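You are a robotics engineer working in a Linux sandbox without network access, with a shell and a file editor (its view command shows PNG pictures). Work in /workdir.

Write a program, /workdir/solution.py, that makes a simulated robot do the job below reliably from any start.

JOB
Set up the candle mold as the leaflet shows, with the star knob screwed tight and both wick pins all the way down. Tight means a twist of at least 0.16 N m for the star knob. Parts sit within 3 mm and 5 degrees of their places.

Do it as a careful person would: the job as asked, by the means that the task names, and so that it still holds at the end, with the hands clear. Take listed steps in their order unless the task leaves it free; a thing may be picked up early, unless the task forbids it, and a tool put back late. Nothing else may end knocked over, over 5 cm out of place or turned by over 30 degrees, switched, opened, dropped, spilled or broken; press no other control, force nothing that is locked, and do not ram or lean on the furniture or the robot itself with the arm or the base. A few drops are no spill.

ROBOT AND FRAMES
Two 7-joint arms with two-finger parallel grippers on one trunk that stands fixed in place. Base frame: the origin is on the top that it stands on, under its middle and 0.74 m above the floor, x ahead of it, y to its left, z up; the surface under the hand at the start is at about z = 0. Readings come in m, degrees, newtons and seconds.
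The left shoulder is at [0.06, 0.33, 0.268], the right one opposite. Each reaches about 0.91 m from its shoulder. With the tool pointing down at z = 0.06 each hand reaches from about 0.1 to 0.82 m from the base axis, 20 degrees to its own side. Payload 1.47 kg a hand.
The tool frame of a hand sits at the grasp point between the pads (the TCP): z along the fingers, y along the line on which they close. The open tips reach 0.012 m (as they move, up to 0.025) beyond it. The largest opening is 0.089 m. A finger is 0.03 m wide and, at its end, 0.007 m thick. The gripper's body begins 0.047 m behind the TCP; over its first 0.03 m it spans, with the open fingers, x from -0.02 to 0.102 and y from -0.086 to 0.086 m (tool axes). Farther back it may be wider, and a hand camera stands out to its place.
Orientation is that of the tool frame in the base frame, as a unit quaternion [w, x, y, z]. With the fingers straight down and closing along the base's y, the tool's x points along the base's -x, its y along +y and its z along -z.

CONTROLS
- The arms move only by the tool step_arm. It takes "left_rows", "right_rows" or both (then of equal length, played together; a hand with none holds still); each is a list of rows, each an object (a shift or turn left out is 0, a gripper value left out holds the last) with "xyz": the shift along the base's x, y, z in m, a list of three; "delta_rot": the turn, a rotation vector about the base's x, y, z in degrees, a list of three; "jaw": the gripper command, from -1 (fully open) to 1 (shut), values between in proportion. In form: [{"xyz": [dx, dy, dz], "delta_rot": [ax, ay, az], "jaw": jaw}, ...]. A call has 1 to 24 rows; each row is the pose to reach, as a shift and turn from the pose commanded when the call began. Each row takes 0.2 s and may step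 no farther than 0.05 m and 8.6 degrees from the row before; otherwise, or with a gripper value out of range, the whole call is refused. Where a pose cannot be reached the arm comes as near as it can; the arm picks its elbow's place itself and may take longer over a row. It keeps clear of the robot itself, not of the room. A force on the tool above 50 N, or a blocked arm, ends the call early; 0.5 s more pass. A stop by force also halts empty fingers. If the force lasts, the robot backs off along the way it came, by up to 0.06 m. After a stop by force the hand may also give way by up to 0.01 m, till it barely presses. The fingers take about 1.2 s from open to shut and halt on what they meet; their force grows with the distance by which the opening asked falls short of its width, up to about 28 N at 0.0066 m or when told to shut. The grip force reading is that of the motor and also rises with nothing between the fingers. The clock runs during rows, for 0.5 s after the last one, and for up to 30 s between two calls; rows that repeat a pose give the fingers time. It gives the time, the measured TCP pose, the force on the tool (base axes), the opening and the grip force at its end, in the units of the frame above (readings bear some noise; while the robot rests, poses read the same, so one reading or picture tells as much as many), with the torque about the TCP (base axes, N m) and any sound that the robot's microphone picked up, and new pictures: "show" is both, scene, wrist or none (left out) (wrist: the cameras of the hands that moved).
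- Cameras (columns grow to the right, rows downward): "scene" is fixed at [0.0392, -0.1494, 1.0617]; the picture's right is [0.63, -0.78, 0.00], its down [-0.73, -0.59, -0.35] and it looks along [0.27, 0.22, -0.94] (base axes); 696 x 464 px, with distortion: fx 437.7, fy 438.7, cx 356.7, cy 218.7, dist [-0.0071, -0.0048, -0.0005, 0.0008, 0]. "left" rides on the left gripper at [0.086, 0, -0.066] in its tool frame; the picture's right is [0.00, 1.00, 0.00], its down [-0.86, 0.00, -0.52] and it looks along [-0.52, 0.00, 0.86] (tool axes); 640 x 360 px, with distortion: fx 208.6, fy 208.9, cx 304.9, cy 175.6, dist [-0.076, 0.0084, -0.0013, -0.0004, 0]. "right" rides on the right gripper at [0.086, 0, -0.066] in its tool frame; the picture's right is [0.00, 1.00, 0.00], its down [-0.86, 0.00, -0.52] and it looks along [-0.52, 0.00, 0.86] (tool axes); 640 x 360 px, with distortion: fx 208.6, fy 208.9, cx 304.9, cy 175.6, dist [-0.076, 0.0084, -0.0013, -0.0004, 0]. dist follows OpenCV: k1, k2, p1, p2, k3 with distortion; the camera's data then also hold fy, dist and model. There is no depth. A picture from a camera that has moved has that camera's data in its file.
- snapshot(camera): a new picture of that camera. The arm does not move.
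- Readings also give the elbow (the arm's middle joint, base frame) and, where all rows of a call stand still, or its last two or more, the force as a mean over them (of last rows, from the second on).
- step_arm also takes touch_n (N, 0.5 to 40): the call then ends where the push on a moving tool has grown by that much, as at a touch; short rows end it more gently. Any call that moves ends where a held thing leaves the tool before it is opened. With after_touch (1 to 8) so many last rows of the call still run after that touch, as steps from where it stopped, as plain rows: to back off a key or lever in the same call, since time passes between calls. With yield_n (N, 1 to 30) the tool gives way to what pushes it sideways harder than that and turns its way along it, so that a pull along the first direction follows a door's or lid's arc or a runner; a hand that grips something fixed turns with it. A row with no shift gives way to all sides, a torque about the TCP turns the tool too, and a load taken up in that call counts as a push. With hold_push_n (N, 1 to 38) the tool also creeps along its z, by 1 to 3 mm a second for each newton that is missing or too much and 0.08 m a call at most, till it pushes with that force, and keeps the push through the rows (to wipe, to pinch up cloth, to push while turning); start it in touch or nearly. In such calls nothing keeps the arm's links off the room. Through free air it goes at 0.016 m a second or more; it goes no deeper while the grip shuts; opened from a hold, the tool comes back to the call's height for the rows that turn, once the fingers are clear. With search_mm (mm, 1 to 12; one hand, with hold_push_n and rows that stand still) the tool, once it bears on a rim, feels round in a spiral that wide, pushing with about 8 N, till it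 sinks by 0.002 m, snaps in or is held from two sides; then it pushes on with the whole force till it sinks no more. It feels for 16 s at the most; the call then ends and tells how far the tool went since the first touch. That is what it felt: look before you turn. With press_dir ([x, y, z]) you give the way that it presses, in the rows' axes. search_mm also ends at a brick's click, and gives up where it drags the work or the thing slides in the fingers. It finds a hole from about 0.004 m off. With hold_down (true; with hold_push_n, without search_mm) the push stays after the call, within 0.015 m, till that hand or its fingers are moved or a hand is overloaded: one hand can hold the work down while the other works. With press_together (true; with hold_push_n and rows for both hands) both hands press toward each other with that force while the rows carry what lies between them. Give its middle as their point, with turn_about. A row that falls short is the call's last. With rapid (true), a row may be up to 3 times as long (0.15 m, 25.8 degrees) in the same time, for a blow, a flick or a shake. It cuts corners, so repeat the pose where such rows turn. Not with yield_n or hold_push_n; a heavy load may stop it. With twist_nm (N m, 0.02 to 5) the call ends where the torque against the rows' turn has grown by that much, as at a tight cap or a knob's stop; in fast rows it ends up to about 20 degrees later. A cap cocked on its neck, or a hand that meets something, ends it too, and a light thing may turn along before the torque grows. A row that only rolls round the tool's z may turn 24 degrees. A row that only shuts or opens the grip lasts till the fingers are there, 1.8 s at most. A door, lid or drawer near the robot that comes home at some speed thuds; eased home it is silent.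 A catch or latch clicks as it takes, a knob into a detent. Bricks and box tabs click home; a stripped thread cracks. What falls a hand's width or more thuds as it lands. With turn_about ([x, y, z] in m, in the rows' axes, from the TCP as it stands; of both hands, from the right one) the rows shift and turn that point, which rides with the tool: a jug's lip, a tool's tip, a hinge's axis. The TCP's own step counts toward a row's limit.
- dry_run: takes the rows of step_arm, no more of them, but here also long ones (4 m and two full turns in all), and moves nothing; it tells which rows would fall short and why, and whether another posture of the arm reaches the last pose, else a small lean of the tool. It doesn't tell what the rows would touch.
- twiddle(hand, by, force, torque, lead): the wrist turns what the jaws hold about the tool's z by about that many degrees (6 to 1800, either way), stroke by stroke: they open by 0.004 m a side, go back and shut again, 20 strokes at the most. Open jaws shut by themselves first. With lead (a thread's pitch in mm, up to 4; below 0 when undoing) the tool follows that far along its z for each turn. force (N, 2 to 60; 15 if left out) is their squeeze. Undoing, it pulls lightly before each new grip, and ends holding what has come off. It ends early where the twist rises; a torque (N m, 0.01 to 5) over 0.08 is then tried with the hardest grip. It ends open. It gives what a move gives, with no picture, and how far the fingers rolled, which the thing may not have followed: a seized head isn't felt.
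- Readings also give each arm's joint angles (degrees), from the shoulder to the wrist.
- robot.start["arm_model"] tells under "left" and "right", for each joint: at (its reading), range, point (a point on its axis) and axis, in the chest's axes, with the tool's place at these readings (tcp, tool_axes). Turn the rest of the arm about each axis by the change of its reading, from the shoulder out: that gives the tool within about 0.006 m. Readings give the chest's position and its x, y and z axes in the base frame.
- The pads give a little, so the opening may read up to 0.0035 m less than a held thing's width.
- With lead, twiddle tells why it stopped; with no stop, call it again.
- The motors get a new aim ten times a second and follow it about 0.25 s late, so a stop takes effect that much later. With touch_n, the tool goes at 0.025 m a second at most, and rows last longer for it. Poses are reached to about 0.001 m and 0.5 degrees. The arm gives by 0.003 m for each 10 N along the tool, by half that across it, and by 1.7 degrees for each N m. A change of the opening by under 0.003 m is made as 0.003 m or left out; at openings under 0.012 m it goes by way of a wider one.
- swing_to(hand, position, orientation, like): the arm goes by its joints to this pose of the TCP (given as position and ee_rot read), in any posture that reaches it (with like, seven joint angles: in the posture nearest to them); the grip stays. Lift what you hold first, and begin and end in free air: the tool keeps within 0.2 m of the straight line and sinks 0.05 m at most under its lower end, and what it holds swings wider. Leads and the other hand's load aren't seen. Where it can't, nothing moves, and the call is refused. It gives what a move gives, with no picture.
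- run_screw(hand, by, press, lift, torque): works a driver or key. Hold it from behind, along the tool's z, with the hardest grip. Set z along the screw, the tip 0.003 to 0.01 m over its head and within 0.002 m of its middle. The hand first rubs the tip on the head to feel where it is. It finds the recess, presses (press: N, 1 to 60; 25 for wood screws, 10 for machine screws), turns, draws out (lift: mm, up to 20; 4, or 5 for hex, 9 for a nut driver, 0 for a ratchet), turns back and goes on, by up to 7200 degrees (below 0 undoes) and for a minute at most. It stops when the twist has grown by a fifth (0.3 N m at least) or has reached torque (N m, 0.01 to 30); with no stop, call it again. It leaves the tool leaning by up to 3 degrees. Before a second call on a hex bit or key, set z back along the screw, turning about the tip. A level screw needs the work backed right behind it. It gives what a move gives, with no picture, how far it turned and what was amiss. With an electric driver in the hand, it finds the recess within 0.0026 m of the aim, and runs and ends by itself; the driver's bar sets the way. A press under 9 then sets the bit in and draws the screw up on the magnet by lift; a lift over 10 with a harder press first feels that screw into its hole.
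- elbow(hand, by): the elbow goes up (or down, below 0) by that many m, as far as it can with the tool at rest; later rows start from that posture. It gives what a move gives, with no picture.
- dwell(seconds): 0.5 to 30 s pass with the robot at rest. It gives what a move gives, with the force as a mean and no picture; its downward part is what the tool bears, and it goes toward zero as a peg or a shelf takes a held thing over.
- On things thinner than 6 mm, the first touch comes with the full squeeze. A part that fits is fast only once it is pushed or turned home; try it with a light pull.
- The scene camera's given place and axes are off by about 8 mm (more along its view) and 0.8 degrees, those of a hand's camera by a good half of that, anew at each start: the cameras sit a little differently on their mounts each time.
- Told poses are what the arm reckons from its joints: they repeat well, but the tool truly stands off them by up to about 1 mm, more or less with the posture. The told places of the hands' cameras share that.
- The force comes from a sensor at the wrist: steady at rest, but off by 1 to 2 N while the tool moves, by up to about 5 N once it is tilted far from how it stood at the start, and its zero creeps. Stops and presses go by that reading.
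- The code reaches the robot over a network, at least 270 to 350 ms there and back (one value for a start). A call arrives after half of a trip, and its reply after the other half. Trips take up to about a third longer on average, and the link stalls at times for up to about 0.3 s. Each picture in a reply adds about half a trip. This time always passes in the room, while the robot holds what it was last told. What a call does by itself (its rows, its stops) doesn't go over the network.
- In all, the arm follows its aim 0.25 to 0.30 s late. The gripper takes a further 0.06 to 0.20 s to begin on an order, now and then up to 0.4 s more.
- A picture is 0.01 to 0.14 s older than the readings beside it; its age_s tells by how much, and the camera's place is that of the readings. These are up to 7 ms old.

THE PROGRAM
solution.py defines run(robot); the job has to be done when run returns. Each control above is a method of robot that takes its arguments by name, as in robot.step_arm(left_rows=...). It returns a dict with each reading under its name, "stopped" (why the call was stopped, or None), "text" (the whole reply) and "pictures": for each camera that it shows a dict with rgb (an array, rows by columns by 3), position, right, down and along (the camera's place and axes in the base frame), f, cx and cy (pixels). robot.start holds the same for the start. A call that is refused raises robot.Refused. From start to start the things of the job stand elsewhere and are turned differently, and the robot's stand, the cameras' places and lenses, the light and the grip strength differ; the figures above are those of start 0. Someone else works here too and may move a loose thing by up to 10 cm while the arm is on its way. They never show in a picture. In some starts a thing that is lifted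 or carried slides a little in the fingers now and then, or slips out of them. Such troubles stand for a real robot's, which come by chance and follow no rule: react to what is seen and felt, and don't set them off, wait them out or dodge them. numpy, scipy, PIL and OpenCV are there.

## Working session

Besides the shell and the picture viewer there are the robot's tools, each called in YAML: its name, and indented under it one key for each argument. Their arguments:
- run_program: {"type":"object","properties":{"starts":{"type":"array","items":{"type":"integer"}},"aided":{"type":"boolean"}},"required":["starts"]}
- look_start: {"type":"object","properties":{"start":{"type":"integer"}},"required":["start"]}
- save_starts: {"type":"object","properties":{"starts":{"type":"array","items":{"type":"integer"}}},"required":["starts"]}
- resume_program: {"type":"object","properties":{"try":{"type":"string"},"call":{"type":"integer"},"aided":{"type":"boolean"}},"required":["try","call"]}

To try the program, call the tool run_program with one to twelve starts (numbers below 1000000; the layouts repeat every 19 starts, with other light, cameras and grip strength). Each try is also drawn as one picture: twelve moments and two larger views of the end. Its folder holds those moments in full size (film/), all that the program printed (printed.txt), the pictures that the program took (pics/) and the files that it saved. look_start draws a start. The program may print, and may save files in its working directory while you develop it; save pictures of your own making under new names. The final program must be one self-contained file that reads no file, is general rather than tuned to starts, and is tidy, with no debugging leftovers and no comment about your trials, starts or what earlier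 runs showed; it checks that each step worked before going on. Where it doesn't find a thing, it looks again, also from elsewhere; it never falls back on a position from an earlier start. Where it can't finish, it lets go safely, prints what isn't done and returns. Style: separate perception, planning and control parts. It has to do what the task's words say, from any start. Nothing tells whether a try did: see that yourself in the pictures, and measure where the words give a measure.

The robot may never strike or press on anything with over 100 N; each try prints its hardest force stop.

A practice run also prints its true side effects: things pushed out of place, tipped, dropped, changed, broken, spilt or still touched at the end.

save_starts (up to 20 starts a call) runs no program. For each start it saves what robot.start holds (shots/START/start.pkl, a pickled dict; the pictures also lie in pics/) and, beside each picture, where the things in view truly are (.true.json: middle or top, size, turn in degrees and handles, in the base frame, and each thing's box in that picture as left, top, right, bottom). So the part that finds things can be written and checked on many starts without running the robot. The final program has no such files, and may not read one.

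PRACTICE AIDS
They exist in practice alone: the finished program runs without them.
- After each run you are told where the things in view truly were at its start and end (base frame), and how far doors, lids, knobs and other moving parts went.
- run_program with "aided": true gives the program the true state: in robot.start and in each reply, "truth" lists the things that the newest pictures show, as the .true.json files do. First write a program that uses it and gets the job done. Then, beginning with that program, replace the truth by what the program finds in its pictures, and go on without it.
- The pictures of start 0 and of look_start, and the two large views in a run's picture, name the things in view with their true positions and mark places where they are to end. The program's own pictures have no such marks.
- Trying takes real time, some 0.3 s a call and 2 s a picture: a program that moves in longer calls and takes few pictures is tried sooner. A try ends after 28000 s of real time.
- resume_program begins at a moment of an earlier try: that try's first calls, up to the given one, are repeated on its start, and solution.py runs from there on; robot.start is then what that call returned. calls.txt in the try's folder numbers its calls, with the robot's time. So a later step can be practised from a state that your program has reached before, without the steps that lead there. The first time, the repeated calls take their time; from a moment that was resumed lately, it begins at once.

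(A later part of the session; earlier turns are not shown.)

```bash
cd /workdir; cat dev/src/00_head.py dev/src/10_parts.py dev/src/15_hand.py
```

```text
"""Sets up the two-cavity candle mold: seals, tubes, yoke, star knob, wick pins.

The file has five parts: geometry and the parts' shapes, perception, planning, control, and the job.
Poses are 4 x 4 matrices in the base frame; lengths are in m and angles in degrees.
"""
import heapq
import itertools
from collections import Counter
from dataclasses import dataclass, field, replace
from functools import cache, partial

import cv2
import numpy as np
from scipy.linalg import block_diag
from scipy.spatial.distance import cdist
from scipy.spatial.transform import Rotation

SIDES = ("left", "right")
OTHER = {"left": "right", "right": "left"}
OUTWARD = {"left": 1, "right": -1}
UP = np.array([0.0, 0.0, 1.0])


class Trouble(Exception):
    """A step did not work as planned; the job looks again and tries anew."""


class Barred(Trouble):
    """The arm has no way to a posture, or the robot refused it."""


class Stuck(Trouble):
    """No plan was found for the scene as it is known."""


class Moved(Trouble):
    """A thing is not where the plan had it."""


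# ======================================================================================================
# Geometry
# ======================================================================================================

def frame(rotation=None, origin=(0.0, 0.0, 0.0)):
    pose = np.eye(4)
    if rotation is not None:
        pose[:3, :3] = rotation
    pose[:3, 3] = origin
    return pose


def shift(x=0.0, y=0.0, z=0.0):
    return frame(None, (x, y, z))


def spin(axis, degrees):
    """Turn about axis "x", "y" or "z"; an array of angles gives an array of poses."""
    angle = np.radians(np.asarray(degrees, float))
    i, j = {"x": (1, 2), "y": (2, 0), "z": (0, 1)}[axis]
    pose = np.zeros(angle.shape + (4, 4)) + np.eye(4)
    pose[..., i, i] = pose[..., j, j] = np.cos(angle)
    pose[..., j, i] = np.sin(angle)
    pose[..., i, j] = -pose[..., j, i]
    return pose


def invert(pose):
    return frame(pose[:3, :3].T, -pose[:3, :3].T @ pose[:3, 3])


def carry(pose, points):
    """Points given in a frame (or in each of many frames), in that frame's parent."""
    return np.asarray(points) @ np.swapaxes(pose[..., :3, :3], -1, -2) + (
        pose[:3, 3] if pose.ndim == 2 else pose[..., None, :3, 3])


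def unit(vectors):
    return vectors / (np.linalg.norm(vectors, axis=-1, keepdims=True) + 1e-12)


def moved(pose, by):
    return frame(pose[:3, :3], pose[:3, 3] + by)


def nudged(pose, by, pivot):
    """The pose shifted by by[:3] and turned about the pivot by the rotation vector by[3:] (radians)."""
    return frame(Rotation.from_rotvec(by[3:]).as_matrix(), pivot + by[:3]) @ moved(pose, -pivot)


def difference(start, end):
    """The shift and the rotation vector, both in the parent's axes, that lead from start to end."""
    turn = Rotation.from_matrix(end[:3, :3] @ start[:3, :3].T).as_rotvec(degrees=True)
    return end[:3, 3] - start[:3, 3], turn


def between(start, end, step, turn_step):
    """Poses on the straight way from start to end, without start."""
    way, turn = difference(start, end)
    count = int(np.ceil(max(np.linalg.norm(way) / step, np.linalg.norm(turn) / turn_step, 1e-6)))
    return [frame(Rotation.from_rotvec(turn * t, degrees=True).as_matrix() @ start[:3, :3], start[:3, 3] + way * t)
            for t in np.arange(1, count + 1) / count]


def angle_between(a, b):
    return float(np.degrees(np.arctan2(np.linalg.norm(np.cross(a, b)), np.dot(a, b))))


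def bearing(vector):
    return float(np.degrees(np.arctan2(vector[1], vector[0])))


def heading(pose):
    return bearing(pose[:3, 0])


def ramp(values, low, high):
    return np.clip((values - low) / (high - low), 0, 1)


def ring(radius, count, z=0.0):
    angle = np.arange(count) * 2 * np.pi / count
    return np.stack([radius * np.cos(angle), radius * np.sin(angle), np.full(count, z)], 1)


def lattice(xs, ys, zs):
    return np.array(list(itertools.product(xs, ys, zs)), float)


@dataclass
class Solid:
    """A box, or a drum about its own z, for collision checks."""
    pose: np.ndarray
    half: np.ndarray
    round: bool = False

    def at(self, pose):
        return Solid(pose @ self.pose, self.half, self.round)

    def distance(self, points):
        local = (points - self.pose[:3, 3]) @ self.pose[:3, :3]
        if self.round:
            out = np.stack([np.hypot(local[..., 0], local[..., 1]), np.abs(local[..., 2])], -1) - self.half[1:]
        else:
            out = np.abs(local) - self.half
        return np.linalg.norm(np.maximum(out, 0), axis=-1) + np.minimum(out.max(-1), 0)

    def blocks(self, eye, points):
        """Which points are hidden from the eye by this solid."""
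        start = self.pose[:3, :3].T @ (eye - self.pose[:3, 3])[:, None]
        ray = self.pose[:3, :3].T @ (points - eye).T + 1e-12
        through, half = -start / ray, np.abs(self.half[:, None] / ray)
        enter, leave = (through - half).max(0), (through + half).min(0)
        if self.round:
            square = ray[0] ** 2 + ray[1] ** 2
            through = -(start[0] * ray[0] + start[1] * ray[1]) / square
            half = np.sqrt(np.maximum(through ** 2 - (start[0] ** 2 + start[1] ** 2 - self.half[0] ** 2) / square, 0))
            enter, leave = np.maximum(enter, through - half), np.minimum(leave, through + half)
        return np.maximum(enter, 0) < np.minimum(leave, 1 - 0.001 / np.linalg.norm(ray, axis=0))

    def surface(self):
        """Points spread over the solid's outline."""
        xs, ys, zs = (np.linspace(-h, h, int(2 * h / 0.015) + 2) for h in self.half)
        local = np.vstack([ring(self.half[0], 8, z) for z in zs]) if self.round else lattice(xs, ys, zs)
        return carry(self.pose, local)


def box(length, width, bottom, top, x=0.0, y=0.0):
    return Solid(shift(x, y, (bottom + top) / 2), np.array([length, width, top - bottom]) / 2)


def drum(radius, bottom, top):
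    return Solid(shift(z=(bottom + top) / 2), np.array([radius, radius, (top - bottom) / 2]), True)



# ======================================================================================================
# The kit. Each part has its origin under its middle and its z upward as it sits in the finished mold.
# ======================================================================================================

PLATE = (0.170, 0.076, 0.012)
CAVITY_X, RECESS_RADIUS, RECESS_FLOOR = 0.045, 0.026, 0.010
POST_RADIUS, POST_TOP = 0.004, 0.124
FLANGE_RADIUS, FLANGE_TOP, PLUG_RADIUS, SEAL_TOP = 0.025, 0.010, 0.0215, 0.018
TUBE_RADIUS, BORE_RADIUS, TUBE_LENGTH = 0.0244, 0.0219, 0.0848
YOKE, BOSS_HEIGHT = (0.146, 0.020, 0.018), 0.006
HUB_RADIUS, HUB_TOP, STAR_RADIUS, STAR_FLATS, KNOB_TOP = 0.008, 0.011, 0.018, 0.032, 0.023
SHAFT_RADIUS, HEAD_RADIUS, HEAD_BOTTOM, PIN_TOP = 0.002, 0.007, 0.096, 0.118
THREAD_PITCH_MM, TIGHT_TWIST = 1.25, 0.22
BOARD = (0.170, 0.190, 0.009)
HOLDER_RADIUS, HOLDER_TOP, PIN_IN_HOLDER = 0.016, 0.049, 0.011
LEAFLET_WIDTH, LEAFLET_LENGTH, LEAFLET_LEAN, LEAFLET_DEPTH = 0.420, 0.297, 27.0, 0.193

TUBE_SEAT = RECESS_FLOOR + FLANGE_TOP
YOKE_TOP = TUBE_SEAT + TUBE_LENGTH + YOKE[2] - BOSS_HEIGHT
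SEAT_HEIGHT = {"seal": RECESS_FLOOR, "tube": TUBE_SEAT, "yoke": YOKE_TOP - YOKE[2], "knob": YOKE_TOP,
               "pin": YOKE_TOP - HEAD_BOTTOM}
ENTRY_DEPTH = {"seal": PLATE[2] - RECESS_FLOOR, "tube": SEAL_TOP - FLANGE_TOP, "knob": POST_TOP - YOKE_TOP,
               "yoke": POST_TOP - YOKE_TOP + YOKE[2] - BOSS_HEIGHT, "pin": HEAD_BOTTOM}

SOLIDS = {
    "base": [box(PLATE[0], PLATE[1], 0, PLATE[2]), drum(POST_RADIUS, 0, POST_TOP)],
    "seal": [drum(FLANGE_RADIUS, 0, FLANGE_TOP), drum(PLUG_RADIUS, FLANGE_TOP, SEAL_TOP)],
    "tube": [drum(TUBE_RADIUS, 0, TUBE_LENGTH)],
    "yoke": [box(YOKE[0], YOKE[1], 0, YOKE[2])],
    "knob": [drum(HUB_RADIUS, 0, HUB_TOP), drum(STAR_RADIUS, HUB_TOP, KNOB_TOP)],
    "pin": [drum(SHAFT_RADIUS, 0, HEAD_BOTTOM), drum(HEAD_RADIUS, HEAD_BOTTOM, PIN_TOP)],
    "board": [box(BOARD[0], BOARD[1], 0, BOARD[2])],
    "holder": [drum(HOLDER_RADIUS, 0, HOLDER_TOP)],
    "leaflet": [box(LEAFLET_WIDTH, 0.02, 0, LEAFLET_LENGTH + 0.006, y=0.008).at(spin("x", -LEAFLET_LEAN)),
                box(LEAFLET_WIDTH, 0.10, 0, 0.16, y=0.135), box(LEAFLET_WIDTH, LEAFLET_DEPTH, 0, 0.01, y=0.097)],
}


def lathe(*profile, x=0.0, y=0.0):
    """Points on a round body with these (radius, height) corners."""
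    return np.vstack([ring(radius, 36, z) for radius, z in profile]) + (x, y, 0)


def slab(length, width, corner, *heights, x=0.0):
    """Points round a rectangle with rounded corners, at each height."""
    arcs = carry(spin("z", 7.5), ring(corner, 24))
    outline = arcs + np.sign(arcs) * (length / 2 - corner, width / 2 - corner, 0)
    return np.vstack([outline + (x, 0, z) for z in heights])


def lobe(turn):
    """Points round one lobe of the star knob."""
    angle = np.arange(-18, 19, 4.0)
    radius = 0.0151 + 0.0026 * np.cos(np.radians(6 * angle))
    outline = np.vstack([radius[:, None] * spin("z", turn + angle)[:, :3, 0], np.zeros(3)])
    return np.vstack([outline + 0.0116 * UP, outline + 0.0224 * UP])


# Convex lumps, with their paints, whose joint outline is what a camera sees of a part.
LUMPS = {
    "base": [("metal", lathe((POST_RADIUS, PLATE[2]), (POST_RADIUS, POST_TOP - 0.002), (0.0028, POST_TOP)))],
    "seal": [("red", lathe((0.024, 0), (FLANGE_RADIUS, 0.001), (FLANGE_RADIUS, FLANGE_TOP))),
             ("red", lathe((PLUG_RADIUS, FLANGE_TOP), (PLUG_RADIUS, 0.014), (0.0198, SEAL_TOP)))],
    "tube": [("metal", lathe((TUBE_RADIUS, 0), (TUBE_RADIUS, TUBE_LENGTH)))],
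    "yoke": [("yellow", slab(YOKE[0], YOKE[1], 0.005, BOSS_HEIGHT, YOKE[2]))]
    + [("yellow", np.vstack([slab(0.038, 0.015, 0.003, 0, x=x), slab(0.042, 0.018, 0.003, 0.003, BOSS_HEIGHT, x=x)]))
       for x in (-CAVITY_X, CAVITY_X)],
    "knob": [("slate", lathe((HUB_RADIUS, 0), (HUB_RADIUS, HUB_TOP))),
             ("slate", lathe((0.0136, 0.0116), (0.0136, 0.0224)))] + [("slate", lobe(60 * k)) for k in range(6)],
    "pin": [("metal", lathe((0.001, 0), (SHAFT_RADIUS, 0.002), (SHAFT_RADIUS, HEAD_BOTTOM))),
            ("blue", lathe((0.006, HEAD_BOTTOM), (HEAD_RADIUS, 0.097), (HEAD_RADIUS, 0.116), (0.0053, PIN_TOP)))],
    "board": [("not mat", slab(BOARD[0], BOARD[1], 0.010, 0, BOARD[2]))],
    "holder": [("not mat", lathe((HOLDER_RADIUS, 0), (HOLDER_RADIUS, HOLDER_TOP)))],
    "leaflet": [("pale", carry(spin("x", 90 - LEAFLET_LEAN) @ shift(y=LEAFLET_LENGTH / 2),
                               slab(LEAFLET_WIDTH, LEAFLET_LENGTH, 0.001, 0)))],
}

# Rims of flat faces that are brighter than what lies beyond: (points, face up 1 or down -1, outer 1 or hole -1).
RIMS = {
    "base": [(slab(PLATE[0], PLATE[1], 0.010, PLATE[2]), 1, 1)]
    + [(lathe((RECESS_RADIUS, PLATE[2]), x=x), 1, -1) for x in (-CAVITY_X, CAVITY_X)],
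    "seal": [(lathe((0.005, SEAL_TOP)), 1, -1)],
    "tube": [(lathe((radius, z)), face, side) for radius, side in ((TUBE_RADIUS, 1), (BORE_RADIUS, -1))
             for z, face in ((0, -1), (TUBE_LENGTH, 1))],
    "yoke": [(lathe((radius, YOKE[2]), x=x), 1, -1)
             for x, radius in ((-CAVITY_X, 0.0023), (0, 0.0043), (CAVITY_X, 0.0023))],
}


def seat_of(kind, end):
    """A part's pose on the base, at its end -1 or 1, or (0) on the post."""
    return shift(end * CAVITY_X, 0, SEAT_HEIGHT[kind])


def spread(shifts, turns):
    """The covariance of a pose from its deviations along (m) and about (degrees) three axes."""
    return np.diag(np.r_[np.broadcast_to(shifts, 3), np.radians(np.broadcast_to(turns, 3))] ** 2)


def spread_about(joint, shifts, turns, middle):
    """The same for deviations along and about a joint's axes, for a body whose middle lies elsewhere."""
    axes = joint[:3, :3]
    lever = np.block([[axes, np.cross(axes.T, middle - joint[:3, 3]).T], [np.zeros((3, 3)), axes]])
    return lever @ spread(shifts, turns) @ lever.T


def twins_of(kind, step=12, any_turn=False):
    """Motions that leave a part looking the same; round parts, or on request all, turn in these steps."""
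    periods = {} if any_turn else {"base": 180, "board": 90, "leaflet": 360, "yoke": 180, "knob": 60}
    turns = spin("z", np.arange(0, 360, periods.get(kind, step)))
    if kind == "tube":
        return np.concatenate([turns, shift(z=TUBE_LENGTH) @ spin("x", 180) @ turns])
    return turns


def nearest_twin(kind, pose, like, any_turn=False):
    """Of the poses in which a part looks the same, the one that is turned most like another."""
    twins = pose @ twins_of(kind, 0.5, any_turn)
    return twins[(twins[:, :3, :3] * like[:3, :3]).sum((1, 2)).argmax()]


@dataclass(eq=False)
class Thing:
    """A thing with its pose, the doubt about that pose, and the parts fitted to it (posed in its own frame)."""
    kind: str
    pose: np.ndarray
    doubt: np.ndarray = field(default_factory=lambda: spread(0.01, 10))
    fitted: list = field(default_factory=list)

    def members(self):
        return [(self.kind, self.pose)] + [(part.kind, self.pose @ part.pose) for part in self.fitted]

    def solids(self):
        return [solid.at(pose) for kind, pose in self.members() for solid in SOLIDS[kind]]

    def points(self):
        return carry(self.pose, np.vstack([points for _, points in LUMPS[self.kind]]))

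    def gap_to(self, pose):
        """How far the thing's points lie from where they would be in that pose, at the most."""
        own = np.vstack([points for _, points in LUMPS[self.kind]])
        return np.linalg.norm(carry(nearest_twin(self.kind, pose, self.pose), own) - self.points(), axis=1).max()

    @property
    def middle(self):
        points = self.points()
        return (points.min(0) + points.max(0)) / 2

    @property
    def tilt(self):
        return angle_between(self.pose[:3, 2], UP)


FULL_OPENING = 0.0889
MAST = [drum(0.055, 0, 0.09), box(0.19, 0.06, 0, 0.125, x=-0.03),
        drum(0.04, 0, 0.95).at(shift(0.016, 0, 0) @ spin("y", -13.7))]


def tip_reach(opening):
    """How far the fingertips stand beyond the TCP."""
    return float(np.sqrt(0.055 ** 2 - (opening / 2 - 0.009) ** 2) - 0.030)


def hand_solids(opening):
    """The parts of a hand that stand in its camera's view, in the tool frame."""
    pad, tip = opening / 2, tip_reach(opening)
    fingers = [box(0.032, width, tip - back, tip - front, y=side * (pad + width / 2)) for side in (-1, 1)
               for width, front, back in ((0.008, -0.001, 0.02), (0.015, 0.008, 0.05), (0.04, 0.03, 0.1))]
    return fingers + [box(0.054, 0.12, -0.12, -0.044)]
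```

```bash
cd /workdir; cat dev/src/20_perception.py
```

```text
# ======================================================================================================
# Perception
# ======================================================================================================

MAT_COLOUR = np.array([0.62, 1.0, 0.955], np.float32)
MOUNT_DOUBT = spread(0.005, 0.6)
PROBE_STEP = 0.5
TIP_OVERHANG = 0.6


def paint_match(paint, colours):
    """How well colours, scaled so that the mat has MAT_COLOUR, match a paint (the last is "mat"): from 0 to 1."""
    if paint.startswith("not "):
        return 1 - paint_match(paint[4:], colours)
    red, green, blue = np.moveaxis(colours, -1, 0)
    top = np.maximum(np.maximum(red, green), blue) + 0.08
    cool, warm = (green - red) / top, (green - blue) / top
    if paint == "red":
        return ramp(cool, -0.25, -0.45) * ramp(warm, 0.25, 0.15)
    if paint == "yellow":
        return ramp(warm, 0.2, 0.35) * ramp(cool, -0.45, -0.3)
    if paint == "blue":
        return ramp(warm, -0.1, -0.22) * ramp(cool, 0.1, 0.2)
    if paint == "pale":
        return ramp(top, 1.1, 1.4) * ramp(cool, 0.22, 0.12) * ramp(warm - cool, 0.2, 0.1)
    if paint == "slate":
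        bluish = ramp(warm - cool, 0.03, -0.05) * ramp(top, 1.6, 1.3) * ramp(warm, -0.3, -0.2)
        black = np.maximum(ramp(top, 0.55, 0.4) * ramp(warm - cool, 0.2, 0.1), ramp(top, 0.36, 0.26))
        return ramp(cool, 0.26, 0.18) * np.maximum(bluish, black)
    if paint == "dark":
        return ramp(top, 0.9, 0.6) * ramp(cool, 0.26, 0.18)
    return ramp(cool, 0.12, 0.26) * ramp(warm, -0.2, -0.1)


@dataclass(eq=False)
class Mount:
    """A hand camera's given place in the tool frame, and the correction of its pose with the doubt about that."""
    place: np.ndarray
    pose: np.ndarray = field(default_factory=frame)
    doubt: np.ndarray = field(default_factory=MOUNT_DOUBT.copy)


class View:
    """One picture of a hand's camera."""

    def __init__(self, picture, mount, tool, opening):
        self.mount = mount
        self.given = frame(np.array([picture[axis] for axis in ("right", "down", "along")]).T, carry(tool, mount.place))
        self.focal = np.array([picture["f"], picture.get("fy", picture["f"])])
        self.centre = np.array([picture["cx"], picture["cy"]])
        self.lens = picture.get("dist", [0.0] * 5)
        self.hand = [solid.at(tool) for solid in hand_solids(opening)]
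        self.rgb = np.ascontiguousarray(picture["rgb"])
        sparse = self.rgb[::4, ::4].reshape(-1, 3).astype(np.float32)
        green = sparse[:, 1]
        mat = (green - sparse[:, 0] > 0.2 * (green + 10)) & (np.abs(green - sparse[:, 2]) < 0.25 * green)
        self.gain = MAT_COLOUR / np.median(sparse[mat], 0) if mat.mean() > 0.02 else np.float32(1 / 110)

    @property
    def camera(self):
        return self.given @ self.mount.pose

    def pixels(self, points):
        local = carry(invert(self.camera), points)
        x, y = np.clip(local[..., :2] / np.maximum(local[..., 2:], 1e-4), -4, 4).T
        k1, k2, p1, p2, k3 = self.lens
        square = x * x + y * y
        scale = 1 + square * (k1 + square * (k2 + square * k3))
        return np.stack([x * scale + 2 * p1 * x * y + p2 * (square + 2 * x * x),
                         y * scale + 2 * p2 * x * y + p1 * (square + 2 * y * y)]).T * self.focal + self.centre

    def sees(self, points, solids):
        """Which points lie in the picture and are hidden neither by the hand nor by the solids."""
        pixels, eye = self.pixels(points), self.camera[:3, 3]
        seen = ((pixels > 3) & (pixels < np.array(self.rgb.shape[1::-1]) - 4)).all(1)
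        if seen.any():
            sight = unit(points[seen].mean(0) - eye)
            width = np.arccos(np.clip((unit(points[seen] - eye) @ sight).min(), -1, 1))
            for solid in self.hand + solids:
                away, size = solid.pose[:3, 3] - eye, np.linalg.norm(solid.half)
                distance = np.linalg.norm(away)
                if size > distance or np.arccos(away @ sight / distance) < width + np.arcsin(size / distance):
                    seen[seen] = ~solid.blocks(eye, points[seen])
        return seen

    def colours(self, pixels):
        """The scaled colours at a two-dimensional array of pixels."""
        return cv2.remap(self.rgb, pixels.astype(np.float32), None, cv2.INTER_LINEAR,
                         borderMode=cv2.BORDER_REPLICATE) * self.gain


def walk_round(corners, flat, spacing):
    """Evenly spaced places on a closed line: as points in space, their directions and points in the picture."""
    lengths = np.linalg.norm(np.roll(flat, -1, 0) - flat, axis=1) + 1e-9
    ends = np.cumsum(lengths)
    count = int(np.clip(ends[-1] / spacing, 8, 240))
    places = (np.arange(count) + 0.5) * ends[-1] / count
    side = np.searchsorted(ends, places)
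    share = ((ends[side] - places) / lengths[side])[:, None]
    ahead = (side + 1) % len(corners)
    return (share * corners[side] + (1 - share) * corners[ahead], unit(corners[ahead] - corners[side]),
            share * flat[side] + (1 - share) * flat[ahead])


def contour(view, kind, pose):
    """The edges that a part shows: points, their directions, points on their inner side, and their paints."""
    to_camera, pixel = invert(view.camera), 1 / view.focal[0]
    hulls, edges = [], []

    def flatten(points):
        local = carry(to_camera, points)
        return local[:, :2] / np.maximum(local[:, 2:], 0.005)

    for paint, lump in LUMPS[kind]:
        points = carry(pose, lump)
        flat = flatten(points)
        hull = cv2.convexHull(np.float32(flat * 1000), returnPoints=False)[:, 0]
        hulls.append((paint, points[hull], flat[hull]))
    for paint, corners, flat in hulls:
        points, directions, places = walk_round(corners, flat, 2.5 * pixel)
        outer = np.ones(len(points), bool)
        for _, _, other in hulls:
            if other is not flat:
                outward = unit(np.roll(other, -1, 0) - other)[:, ::-1] * (1, -1)
                outer &= (places @ outward.T - (other * outward).sum(1)).max(1) > 0.5 * pixel
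        edges.append((points[outer], directions[outer], 0 * points[outer] + corners.mean(0), [paint] * outer.sum()))
    for rim, face, side in RIMS.get(kind, []):
        corners = carry(pose, rim)
        if face * pose[:3, 2] @ unit(view.camera[:3, 3] - corners.mean(0)) > 0.2:
            points, directions, _ = walk_round(corners, flatten(corners), 2.5 * pixel)
            inner = points + 0.001 * side * np.cross(pose[:3, 2], directions)
            edges.append((points, directions, inner, ["rim"] * len(points)))
    return [np.concatenate(column) for column in zip(*edges)]


def find_edges(view, kind, pose, solids, reach):
    """Looks for a part's edges within reach (pixels) of where its pose puts them.

    Returns the edge points, how each moves across its edge in the picture (pixels per m), how far off it
    was found, and how sure that is.
    """
    points, directions, inner, paints = contour(view, kind, pose)
    seen = view.sees(points, solids)
    if kind == "knob":  # Its edges do not show against the fingers, which are as dark.
        seen &= view.sees(points + 0.04 * unit(points - view.camera[:3, 3]), [])
    if seen.sum() < 4:
        return np.zeros((0, 3)), np.zeros((0, 3)), np.zeros(0), np.zeros(0)
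    points, directions, inner, paints = points[seen], directions[seen], inner[seen], paints[seen]
    pixels = view.pixels(points)
    slopes = np.stack([view.pixels(points + 1e-5 * axis) - pixels for axis in np.eye(3)], -1) / 1e-5
    along = unit(np.einsum("nij,nj->ni", slopes, directions))
    normals = along[:, ::-1] * (1, -1)
    normals *= np.sign(np.einsum("ni,nij,nj->n", normals, slopes, points - inner))[:, None]
    steps = np.arange(-reach - 2, reach + 2.01, PROBE_STEP)
    probes = pixels[:, None] + steps[:, None] * normals[:, None]
    profile = sum(view.colours(probes + beside * along[:, None]) for beside in (-0.7, 0, 0.7)) / 3
    change = profile[:, 5:-3] - profile[:, 3:-5]
    inside, outside, steps = profile[:, :-8], profile[:, 8:], steps[4:-4]
    strength = np.linalg.norm(change, axis=2)
    sure = 0.6 * ramp(strength, 0.04, 0.2)
    for paint in set(paints) - {"metal"}:
        rows = paints == paint
        if paint == "rim":
            strength[rows] = np.maximum(-change[rows].sum(2) / np.sqrt(3), 0)
            sure[rows] = ramp(strength[rows], 0.04, 0.3)
        else:
            sure[rows] = paint_match(paint, inside[rows]) * (1 - paint_match(paint, outside[rows]))
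        if paint == "slate":  # Its dark sides take on the hue of what they mirror.
            light_in, light_out = inside[rows].max(2), outside[rows].max(2)
            sure[rows] = np.maximum(sure[rows], 0.7 * ramp(light_in, 0.6, 0.45) * ramp(light_out - light_in, 0.1, 0.3))
    peaks = (strength[:, 1:-1] >= strength[:, :-2]) & (strength[:, 1:-1] >= strength[:, 2:])
    merit = peaks * (np.sqrt(strength) * sure * np.exp(-0.7 * (steps / reach) ** 2))[:, 1:-1]
    rows, best = np.arange(len(points)), merit.argmax(1) + 1
    before, peak, after = (strength[rows, best + i] for i in (-1, 0, 1))
    offsets = steps[best] + PROBE_STEP * np.clip(0.5 * (after - before) / (2 * peak - before - after + 1e-6), -1, 1)
    return points, np.einsum("ni,nij->nj", normals, slopes), offsets, sure[rows, best] * (merit.max(1) > 0)


def fit(things, views, others, reaches, mounts=()):
    """Moves the things (and corrects the given camera mounts) till their edges match the views.

    Each pose starts from its doubt and ends with a smaller one. Returns for each thing the share of its edges
    that were confirmed, and how many edges it should show.
    """
    unknowns = list(things) + list(mounts)
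    slot = {item: np.arange(6) + 6 * i for i, item in enumerate(unknowns)}
    prior = block_diag(*[np.linalg.inv(item.doubt) for item in unknowns])
    total = np.zeros(len(prior))
    for reach in reaches:
        blocks = []
        pivots = {item: item.middle if item in things else np.zeros(3) for item in unknowns}
        members = [(thing, kind, pose, [solid.at(pose) for solid in SOLIDS[kind]])
                   for thing in list(things) + [other for other in others if other not in things]
                   for kind, pose in thing.members()]
        for view, (thing, kind, pose, own) in itertools.product(views, members):
            if thing in things:
                solids = [solid for member in members if member[3] is not own for solid in member[3]]
                points, slopes, offsets, sure = find_edges(view, kind, pose, solids, reach)
                jacobian, columns = np.hstack([slopes, np.cross(points - pivots[thing], slopes)]), slot[thing]
                if view.mount in mounts:
                    axes, eye = view.given[:3, :3], view.given[:3, 3]
                    jacobian = np.hstack([jacobian, -slopes @ axes, -np.cross(points - eye, slopes) @ axes])
                    columns = np.r_[columns, slot[view.mount]]
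                blocks.append((thing, columns, jacobian, offsets, sure))
        step = np.zeros(len(prior))
        for scale in np.array([0.6, 0.4, 0.25, 0.25]) * reach:
            normal, pull = prior.copy(), -prior @ total
            for _, columns, jacobian, offsets, sure in blocks:
                weights = sure / (1 + ((offsets - jacobian @ step[columns]) / max(scale, 0.6)) ** 2) ** 2
                # Blur makes all edges of a part seem a little too far out or in; that share is left aside.
                weighted = jacobian.T * weights
                weighted -= np.outer(weighted.sum(1), weights) / (weights.sum() + 12)
                normal[np.ix_(columns, columns)] += weighted @ jacobian
                pull[columns] += weighted @ offsets
            step = np.linalg.solve(normal, pull)
        total += step
        for item in unknowns:
            item.pose = nudged(item.pose, step[slot[item]], pivots[item])
    doubt, confirmed, shown = np.linalg.inv(normal), dict.fromkeys(things, 0.0), dict.fromkeys(things, 0)
    for item in unknowns:
        item.doubt = doubt[np.ix_(slot[item], slot[item])]
    for thing, columns, jacobian, offsets, sure in blocks:
        confirmed[thing] += sure @ np.exp(-(offsets - jacobian @ step[columns]) ** 2 / 2)
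        shown[thing] += len(sure)
    return [(confirmed[thing] / max(shown[thing], 1), shown[thing]) for thing in things]


def swivel_to_tip(view, pose, hinge):
    """A held pin's pose, turned about its head round the hinge till its tip is where the view shows it.

    The camera looks along the plane of that swivel, so only the end of the shaft tells of it.
    """
    head = carry(pose, (0, 0, HEAD_BOTTOM + 0.01))
    hinge = hinge * np.sign(np.cross(hinge, pose[:3, 2]) @ (head - view.camera[:3, 3]))
    poses = np.array([nudged(pose, np.r_[0, 0, 0, np.radians(angle) * hinge], head) for angle in np.arange(-14, 14, 0.1)])
    tips = view.pixels(poses[:, :3, 3])
    along, middle = unit(tips[-1] - tips[0]), tips[len(tips) // 2]
    places = (tips - middle) @ along
    steps = np.arange(places[0] - 12, places[-1] + 5, 0.25)
    beside = np.array([-3.5, 0, 3.5])[:, None, None] * along[::-1] * (1, -1)
    left, centre, right = view.colours(middle + steps[:, None] * along + beside)
    ridge = np.minimum(np.linalg.norm(centre - left, axis=1), np.linalg.norm(centre - right, axis=1))
    level = np.convolve(ridge, np.ones(8) / 8, "same")
    before = np.min([np.interp(places - back, steps, level) for back in range(2, 11)], 0)
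    fall = before / (np.interp(places + 2.5, steps, level) + 0.1)
    if fall.max() < 2:
        return pose
    rough = places[fall > 0.8 * fall.max()].mean()
    near = np.abs(steps - rough) < 3
    inner, outer = np.interp(rough + np.array([-3, 3]), steps, level)
    end = steps[near][0] + 0.25 * ramp(ridge[near], outer, inner).sum()
    return poses[np.abs(places + TIP_OVERHANG - end).argmin()]
```

```bash
cd /workdir; cat dev/src/25_scene.py
```

```text
@dataclass
class Patch:
    """A level area at some height, maybe with a hole, that shows a paint."""
    height: float
    paint: str
    area: Solid
    hole: Solid = None


@dataclass
class Sign:
    """How a thing shows from above: patches round the anchor, a point of the thing, which rests in an attitude.

    The patches are tried in the turns given, on a map with this step.
    """
    patches: list
    anchor: tuple
    attitudes: list
    turns: range = range(1)
    step: float = 0.004


def blot(height, paint, around, size, gap):
    """A round or oblong patch of one paint in a band of another."""
    def area(more):
        return drum(size[0] / 2 + more, -1, 1) if len(size) == 1 else box(size[0] + 2 * more, size[1] + 2 * more, -1, 1)
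    return [Patch(height, paint, area(0)), Patch(height, around, area(gap + 0.012), area(gap))]


def leaflet_patches():
    def strip(height, length):
        return box(length, 0.024, -1, 1, y=height * np.tan(np.radians(LEAFLET_LEAN)))
    return ([Patch(height, "pale", strip(height, LEAFLET_WIDTH - 0.02)) for height in (0.03, 0.13, 0.23)]
            + [Patch(0.0, "mat", strip(-0.04, LEAFLET_WIDTH)), Patch(0.30, "not pale", strip(0.30, LEAFLET_WIDTH)),
               Patch(0.13, "not pale", strip(0.13, LEAFLET_WIDTH + 0.07), strip(0.13, LEAFLET_WIDTH + 0.01))])


def attitudes(turns=(0,), tilts=(0,), rolls=(0,)):
    return [spin("z", turn) @ spin("y", tilt) @ spin("z", roll)
            for turn, tilt, roll in itertools.product(turns, tilts, rolls)]


KIT = {"leaflet": 1, "base": 1, "board": 2, "tube": 2, "seal": 2, "yoke": 1, "pin": 2, "knob": 1}
FLAT_LYING = ("leaflet", "base", "board")
HALF_ROUND, COMPASS = range(0, 180, 6), range(0, 360, 30)
TUBE_MIDDLE = (0, 0, TUBE_LENGTH / 2)
SIGNS = {
    "leaflet": [Sign(leaflet_patches(), (0, 0, 0), attitudes(), range(0, 360, 5), 0.01)],
    "base": [Sign(blot(PLATE[2], "pale", "mat", PLATE[:2], 0.003), (0, 0, 0), attitudes((0, 180)), HALF_ROUND, 0.005)],
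    "board": [Sign(blot(BOARD[2], "not mat", "mat", BOARD[:2], 0.003), (0, 0, 0), attitudes(), HALF_ROUND, 0.005)],
    "tube": [Sign(blot(0.09, "dark", "not dark", (0.038,), 0.003), (0, 0, TUBE_LENGTH), attitudes()),
             Sign(blot(0.04, "not mat", "mat", (TUBE_LENGTH, 0.04), 0.006), TUBE_MIDDLE, attitudes(tilts=(90,)),
                  HALF_ROUND),
             Sign(blot(0.045, "pale", "not pale", (TUBE_LENGTH, 0.024), 0.008), TUBE_MIDDLE, attitudes(tilts=(90,)),
                  HALF_ROUND)],
    "seal": [Sign(blot(0.02, "red", "not red", (0.044,), 0.008), (0, 0, FLANGE_TOP),
                  attitudes(tilts=(0, 180)) + attitudes(COMPASS[::3], (18,))),
             Sign(blot(0.03, "red", "not red", (0.014, 0.044), 0.012), (0, 0, 0.008), attitudes((0, 180), (90,)),
                  HALF_ROUND)],
    "yoke": [Sign(blot(0.02, "yellow", "not yellow", YOKE[:2], 0.006), (0, 0, BOSS_HEIGHT),
                  list(spin("x", (0, 90, 180, 270))), HALF_ROUND)],
    "pin": [Sign(blot(0.12, "blue", "not blue", (0.014,), 0.006), (0, 0, 0.11), attitudes()),
            Sign(blot(0.012, "blue", "not blue", (0.016,), 0.006), (0, 0, 0.107), attitudes(range(0, 360, 10), (87,)))],
    "knob": [Sign(blot(0.02, "slate", "not slate", (0.028,), 0.008), (0, 0, 0.014),
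                  attitudes((0, 20, 40), (0, 180)) + attitudes(COMPASS, (50, 90), (30,)))],
}
DRIFT = spread((0.001, 0.001, 0.0001), (0.03, 0.03, 1))
SEAT_PLAY = {"seal": 0.005, "tube": 0.005, "yoke": 0.004, "pin": 0.0025}
PIN_HEIGHTS = (0.0, 0.005, 0.011, 0.018, 0.026)
TABLE_MIDDLE, TABLE_SPAN = np.array([0.5, 0.0, 0.0]), np.array([0.5, 0.66])


def square_grid(span, step):
    """Points in rows and columns, up to span (in x and y) from the origin."""
    xs, ys = (step * np.arange(-count, count + 1) for count in np.broadcast_to(span / step, 2).astype(int))
    return np.stack(np.meshgrid(xs, ys, [0.0], indexing="ij"), -1)[:, :, 0]


def paint_maps(views, points, paints, solids):
    """How well a grid of points matches each paint, the nearer views counting more; and which points show."""
    known, matches = np.zeros(points.shape[:2]), {paint: 0 for paint in paints}
    for view in views:
        seen = view.sees(points.reshape(-1, 3), solids).reshape(known.shape)
        weight = seen / ((points - view.camera[:3, 3]) ** 2).sum(2)
        colours = view.colours(view.pixels(points))
        known += weight
        for paint in matches:
            matches[paint] += weight * paint_match(paint, colours)
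    return {paint: np.float32(match / (known + 1e-6)) for paint, match in matches.items()}, np.float32(known > 0)


def sightings(views, sign, solids, middle, span):
    """Places within span of the middle where the views show a sign, best first: (pose, how well it matches)."""
    size = max(np.linalg.norm(np.abs(patch.area.pose[:2, 3]) + patch.area.half[:2]) for patch in sign.patches)
    places, cells = middle * (1, 1, 0) + square_grid(span, sign.step), square_grid(size, sign.step)
    scores = np.ones((len(sign.turns),) + places.shape[:2], np.float32)
    for height in {patch.height for patch in sign.patches}:
        patches = [patch for patch in sign.patches if patch.height == height]
        matches, known = paint_maps(views, places + height * UP, [patch.paint for patch in patches], solids)
        for (score, turn), patch in itertools.product(zip(scores, sign.turns), patches):
            turned = carry(spin("z", -turn), cells)
            mask = (patch.area.distance(turned) < 0) & (patch.hole.distance(turned) > 0 if patch.hole else True)
            match, seen = (cv2.filter2D(values, -1, np.float32(mask / mask.sum()), borderType=cv2.BORDER_CONSTANT)
                           for values in (matches[patch.paint], known))
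            score *= np.clip(match / np.maximum(seen, 0.7), 0, 1) ** (2 / len(sign.patches))
    best = scores.max(0)
    while best.max() > 0.12:
        row, column = np.unravel_index(best.argmax(), best.shape)
        place = places[row, column]
        yield shift(*place) @ spin("z", sign.turns[scores[:, row, column].argmax()]), float(best[row, column])
        best[np.linalg.norm(places - place, axis=2) < 0.02 + size / 4] = 0


class Scene:
    """What is known of the table and the things on it."""

    def __init__(self, columns):
        self.things = []
        self.robot = MAST + columns
        self.outline = self.bare_spots = None
        self.calibrated = False
        self.held = None
        self.last_fitted = []

    def of_kind(self, kind):
        return [thing for thing in self.things if thing.kind == kind]

    def missing(self, kind):
        return KIT[kind] - sum(member == kind for thing in self.things for member, _ in thing.members())

    def solids(self, without=None):
        return self.robot + [solid for thing in self.things if thing is not without for solid in thing.solids()]

    def map_table(self, views):
        """Finds the outline of the mat, and places on it with bare mat all round."""
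        places = TABLE_MIDDLE + square_grid(TABLE_SPAN, 0.005)
        matches, _ = paint_maps(views, places, ["mat"], self.robot)
        mat = cv2.medianBlur(np.uint8(matches["mat"] > 0.5), 5)
        count, labels, stats, _ = cv2.connectedComponentsWithStats(mat)
        if count < 2:
            raise Trouble("the mat is not in view")
        areas = stats[1:, cv2.CC_STAT_AREA]
        mat = np.isin(labels, 1 + np.flatnonzero(areas > 0.15 * areas.max()))
        self.outline = cv2.convexHull(np.float32(places[mat][:, :2]))
        self.bare_spots = places[::4, ::4][cv2.erode(np.uint8(mat), np.ones((15, 15)))[::4, ::4] > 0]

    def floor_under(self, points, margin=0.0):
        """The height of the mat, a board or the base plate under each point; they count as wider by the margin."""
        floor = np.zeros(len(points))
        for thing in self.of_kind("board") + self.of_kind("base"):
            plate = thing.solids()[0]
            floor[plate.distance(points * (1, 1, 0) + plate.half[2] * UP) < margin] = 2 * plate.half[2]
        return floor

    def odds_of(self, guess):
        """How likely a pose is before looking: most parts stand upright, and none floats or cuts into a board."""
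        if guess.kind in FLAT_LYING:
            return 1.0
        points = guess.points()
        sunk, lifted = ((points[:, 2] - self.floor_under(points, margin)).min() for margin in (-0.002, 0.002))
        odds = np.interp(guess.tilt, (1.5, 3, 120, 150), (1.0, 0.9, 0.9, 0.8))
        return odds * (0.6 if sunk < -0.004 or lifted > 0.004 else 1.0)

    def resting(self, kind, pose):
        """Guesses at a thing, with the doubt of a first sighting: the pose at each height at which it could rest."""
        guess = Thing(kind, pose, spread((0.012, 0.012, 0.0003), (0.1, 0.1, 7)))
        heights = set(self.floor_under(pose[:3, 3] + ring(0.012, 8)))
        if kind in FLAT_LYING:
            heights = {0.0}
        elif kind == "pin" and guess.tilt < 1:
            heights, guess.doubt = {PIN_IN_HOLDER}, spread((0.012, 0.012, 0.0003), 0.3)
        elif guess.tilt >= 1:
            points, guess.doubt = guess.points(), spread((0.012, 0.012, 0.002), 7)
            heights = {round(pose[2, 3] + (floor - points[:, 2]).max(), 3)
                       for floor in (min(heights), self.floor_under(points))}
        return [Thing(kind, moved(pose, (height - pose[2, 3]) * UP), guess.doubt) for height in heights]

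    def best_guess(self, guesses, views, without):
        """Fits each guess to the nearest views that show it; returns the best one's merit and that guess."""
        points, solids = guesses[0].points()[::7] + 0.002 * UP, self.solids(without)
        worth = [view.sees(points, solids).mean() ** 2 / np.linalg.norm(view.camera[:3, 3] - points.mean(0))
                 for view in views]
        views = [views[i] for i in np.argsort(worth)[::-1][:3 if self.calibrated else 1] if worth[i] > 0]
        others = [thing for thing in self.things if thing is not without]
        reach = 14 if guesses[0].kind == "leaflet" else 8
        for used, reaches, keep in ((views[:1], (reach, 4), 5), (views, (reach / 2, 3, 2), 1)):
            merits = []
            for guess in guesses:
                doubt = guess.doubt
                (share, shown), = fit([guess], used, others, reaches)
                merits.append(self.odds_of(guess) * share * ramp(shown, 0, 20))
                guess.doubt = guess.doubt if keep == 1 else doubt
            guesses = [guesses[i] for i in np.argsort(merits)[::-1][:keep]]
        return max(merits), guesses[0]

    def candidates(self, kind, count, overviews, views, old=None):
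        """The likeliest new things of a kind, best first, with their merits; near an old one, if that is given."""
        middle, span = (old.middle, 0.11 + np.ptp(old.points(), axis=0).max() / 2) if old else (TABLE_MIDDLE, TABLE_SPAN)
        found = []
        for sign in SIGNS[kind]:
            on_table = ((place, match) for place, match in sightings(overviews, sign, self.solids(old), middle, span)
                        if cv2.pointPolygonTest(self.outline, place[:2, 3].tolist(), False) > 0)
            first = 0
            for place, match in itertools.islice(on_table, count + 2):
                first = max(first, match)
                if match < 0.35 * first:
                    break
                poses = [place @ attitude for attitude in sign.attitudes]
                guesses = [guess for pose in poses
                           for guess in self.resting(kind, moved(pose, -pose[:3, :3] @ sign.anchor * (1, 1, 0)))]
                for guess in guesses if kind == "base" else ():
                    guess.fitted = old.fitted if old else self.last_fitted
                merit, guess = self.best_guess(guesses, views, old)
                guess.info = (round(merit, 2), round(match, 2))
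                found.append((merit + match, merit, guess))
        self.debug[kind] = [guess for _, _, guess in found]
        for total, merit, guess in sorted(found, key=lambda entry: -entry[0]):
            gaps = [np.linalg.norm(guess.middle - other.middle) for other in self.of_kind(kind) if other is not old]
            if merit > 0.15 and total > 0.85 and min(gaps, default=1) > (0.16 if kind == "board" else 0.03):
                yield merit, guess

    def discover(self, overviews, views, kinds=tuple(KIT)):
        """Looks all over the table for the things that are missing, and adds those that it finds."""
        for kind in kinds:
            count = self.missing(kind)
            for _, thing in itertools.islice(self.candidates(kind, count, overviews, views), count):
                self.things.append(thing)
                if kind == "pin" and thing.tilt < 10:
                    self.things.append(Thing("holder", shift(*thing.pose[:2, 3])))

    def calibrate(self, mount, views):
        """Corrects a camera's mount from views of the same things; returns whether all views agree on the base."""
        marks = [thing for thing in self.things if thing.kind not in ("leaflet", "holder") and thing.tilt < 1]
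        for mark in marks:
            mark.doubt = spread((0.01, 0.01, 0.0003), (0.1, 0.1, 5))
        fit(marks, views, self.things, (14, 9, 6, 4, 3, 2, 2), [mount])
        base = self.of_kind("base")[0]
        checks = [fit([Thing("base", base.pose, base.doubt)], [view], [], (2,))[0] for view in views]
        self.checks = checks
        return all(share > 0.35 for share, shown in checks if shown > 100)

    def shows(self, thing, view):
        """Whether enough of a thing is in view to tell if it is there."""
        points = np.vstack([solid.surface() for solid in thing.solids()]) * (1, 1, 0.95) + 0.002 * UP
        return view.sees(points, self.solids(thing)).mean() > 0.5

    def follow(self, thing, view, old):
        """Fits a new guess at the old thing to one view; returns its confirmed share and that guess."""
        guess = Thing(thing.kind, thing.pose, thing.doubt + DRIFT, thing.fitted)
        if thing.kind in FLAT_LYING:
            guess.pose, guess.doubt = shift(*thing.pose[:2, 3]) @ spin("z", heading(thing.pose)), 9 * DRIFT
        (share, _), = fit([guess], [view], [other for other in self.things if other is not old], (5, 3, 2))
        return share, guess

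    def refind(self, thing, views):
        """A thing near its known pose or, if that matches better, what the newest view shows round there."""
        known = Thing(thing.kind, thing.pose, thing.doubt + 9 * DRIFT, thing.fitted)
        merit, known = self.best_guess([known], views, thing)
        options = [(merit / self.odds_of(known) ** 0.7, known)]
        options += itertools.islice(self.candidates(thing.kind, 1, views[-1:], views, thing), 1)
        return max(options, key=lambda option: option[0])[1]

    def update(self, views, focus, target=None):
        """Checks the things near the focus, and most closely the target, in the newest view.

        A target that is gone is taken off the list; a neighbour stays where it was unless it clearly shows
        elsewhere. Returns how far any of them has moved.
        """
        view, farthest = views[-1], 0.0
        for thing in sorted(self.things, key=lambda thing: thing is not target):
            if thing is not target and (thing is self.held or thing.kind == "holder" or not self.shows(thing, view)
                                        or np.linalg.norm((thing.middle - focus)[:2]) > 0.22):
                continue
            closely = thing is target and thing.kind != "base"
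            share, guess = self.follow(self.refind(thing, views) if closely else thing, view, thing)
            if share < 0.35:
                anew = self.follow(self.refind(thing, [view]), view, thing)
                share, guess = anew if anew[0] > share + 0.1 else (share, guess)
            gap = thing.gap_to(guess.pose) / (3 if thing.kind in ("leaflet", "board") else 1)
            self.shares[thing] = share
            if share > (0.25 if thing is target or gap < 0.004 else 0.45):
                farthest = max(farthest, gap)
                thing.pose, thing.doubt = guess.pose, guess.doubt
            elif thing is target:
                self.lose(thing)
                return np.inf
        return farthest

    def lose(self, thing):
        self.things.remove(thing)
        if thing.kind == "base":
            self.last_fitted = thing.fitted

    def measure_held(self, view, tool, opening):
        """Fits the held part; it is taken to have slid or swivelled between the pads only where that fits better."""
        part, others = self.held, [thing for thing in self.things if thing is not self.held]
        pads, place, fits = tool @ shift(z=0.015), invert(tool) @ part.pose, []
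        narrowing = min(opening / (2 * FLANGE_RADIUS), 1.0) if part.kind == "seal" else 1.0
        squash = invert(place) @ np.diag([1.0, narrowing, 1.0, 1.0]) @ place
        for slide, swivel, reaches, odds in ((0.0002, 0.2, (4, 2), 1.0), (0.003, 0.4, (8, 4, 2), 0.9),
                                             (0.003, 4.0, (8, 4, 2), 0.8), (0.012, 12.0, (18, 10, 5, 3, 2), 0.7)):
            doubt = spread_about(pads, (slide / 12, 0.001, 0), (0.4, swivel, 0.4), part.middle)
            guess = Thing(part.kind, part.pose @ squash, doubt + spread((0.0001, 0.0001, slide), 0))
            (share, _), = fit([guess], [view], others, reaches)
            fits.append((odds * share, guess.pose @ np.linalg.inv(squash)))
        self.fits = [round(merit, 2) for merit, _ in fits]
        merit, pose = max(fits, key=lambda entry: entry[0])
        if merit > 0.2:
            part.pose = pose
        return merit > 0.2

    def measure_on(self, mold, part, view, doubt, heights=(0.0,)):
        """Fits a part on the mold by itself, starting at some heights over its seat; returns the best share and pose."""
        rest = Thing("base", mold.pose, fitted=[other for other in mold.fitted if other is not part])
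        others, fits = [thing for thing in self.things if thing is not mold] + [rest], []
        for height in heights:
            guess = Thing(part.kind, moved(mold.pose @ part.pose, height * UP), doubt)
            (share, shown), = fit([guess], [view], others, (6, 3, 2))
            fits.append((share * ramp(shown, 0, 20), guess.pose))
        return max(fits, key=lambda entry: entry[0])

    def pin_seat(self, mold, end, view):
        """A pin's seat at one end of the mold, under the hole of the yoke as that really lies."""
        seat = mold.pose @ seat_of("pin", end)
        yoke = next(part for part in mold.fitted if part.kind == "yoke")
        share, pose = self.measure_on(mold, yoke, view, spread((0.001, 0.001, 0.0003), 0.6))
        if share > 0.5:
            holes = carry(pose, [(-CAVITY_X, 0, YOKE[2]), (CAVITY_X, 0, YOKE[2])])
            seat[:2, 3] = holes[np.linalg.norm(holes - seat[:3, 3], axis=1).argmin(), :2]
        return seat

    def seat(self, part, end, view):
        """Counts a part as fitted if the view shows it in its seat; otherwise it is a loose part again."""
        mold = self.of_kind("base")[0]
        seat = nearest_twin(part.kind, seat_of(part.kind, end), invert(mold.pose) @ part.pose, part.kind == "knob")
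        fitted = Thing(part.kind, seat)
        self.things.remove(part)
        mold.fitted.append(fitted)
        self.update([view], mold.middle, mold)
        if part.kind == "pin":
            share, pose = self.measure_on(mold, fitted, view, spread((0.0005, 0.0005, 0.003), 0.3), PIN_HEIGHTS)
        else:
            share, pose = self.measure_on(mold, fitted, view, spread((0.003, 0.003, 0.001), 1.8))
        self.report(part.kind, share, invert(mold.pose @ seat) @ pose)
        if part.kind == "knob" or share > 0.3 and fitted.gap_to(invert(mold.pose) @ pose) < SEAT_PLAY[part.kind]:
            return True
        mold.fitted.remove(fitted)
        if share > 0.3:
            self.things.append(Thing(part.kind, pose, 9 * DRIFT))
        return False

    def report(self, *what):
        pass

    debug = {}
    shares = {}
```

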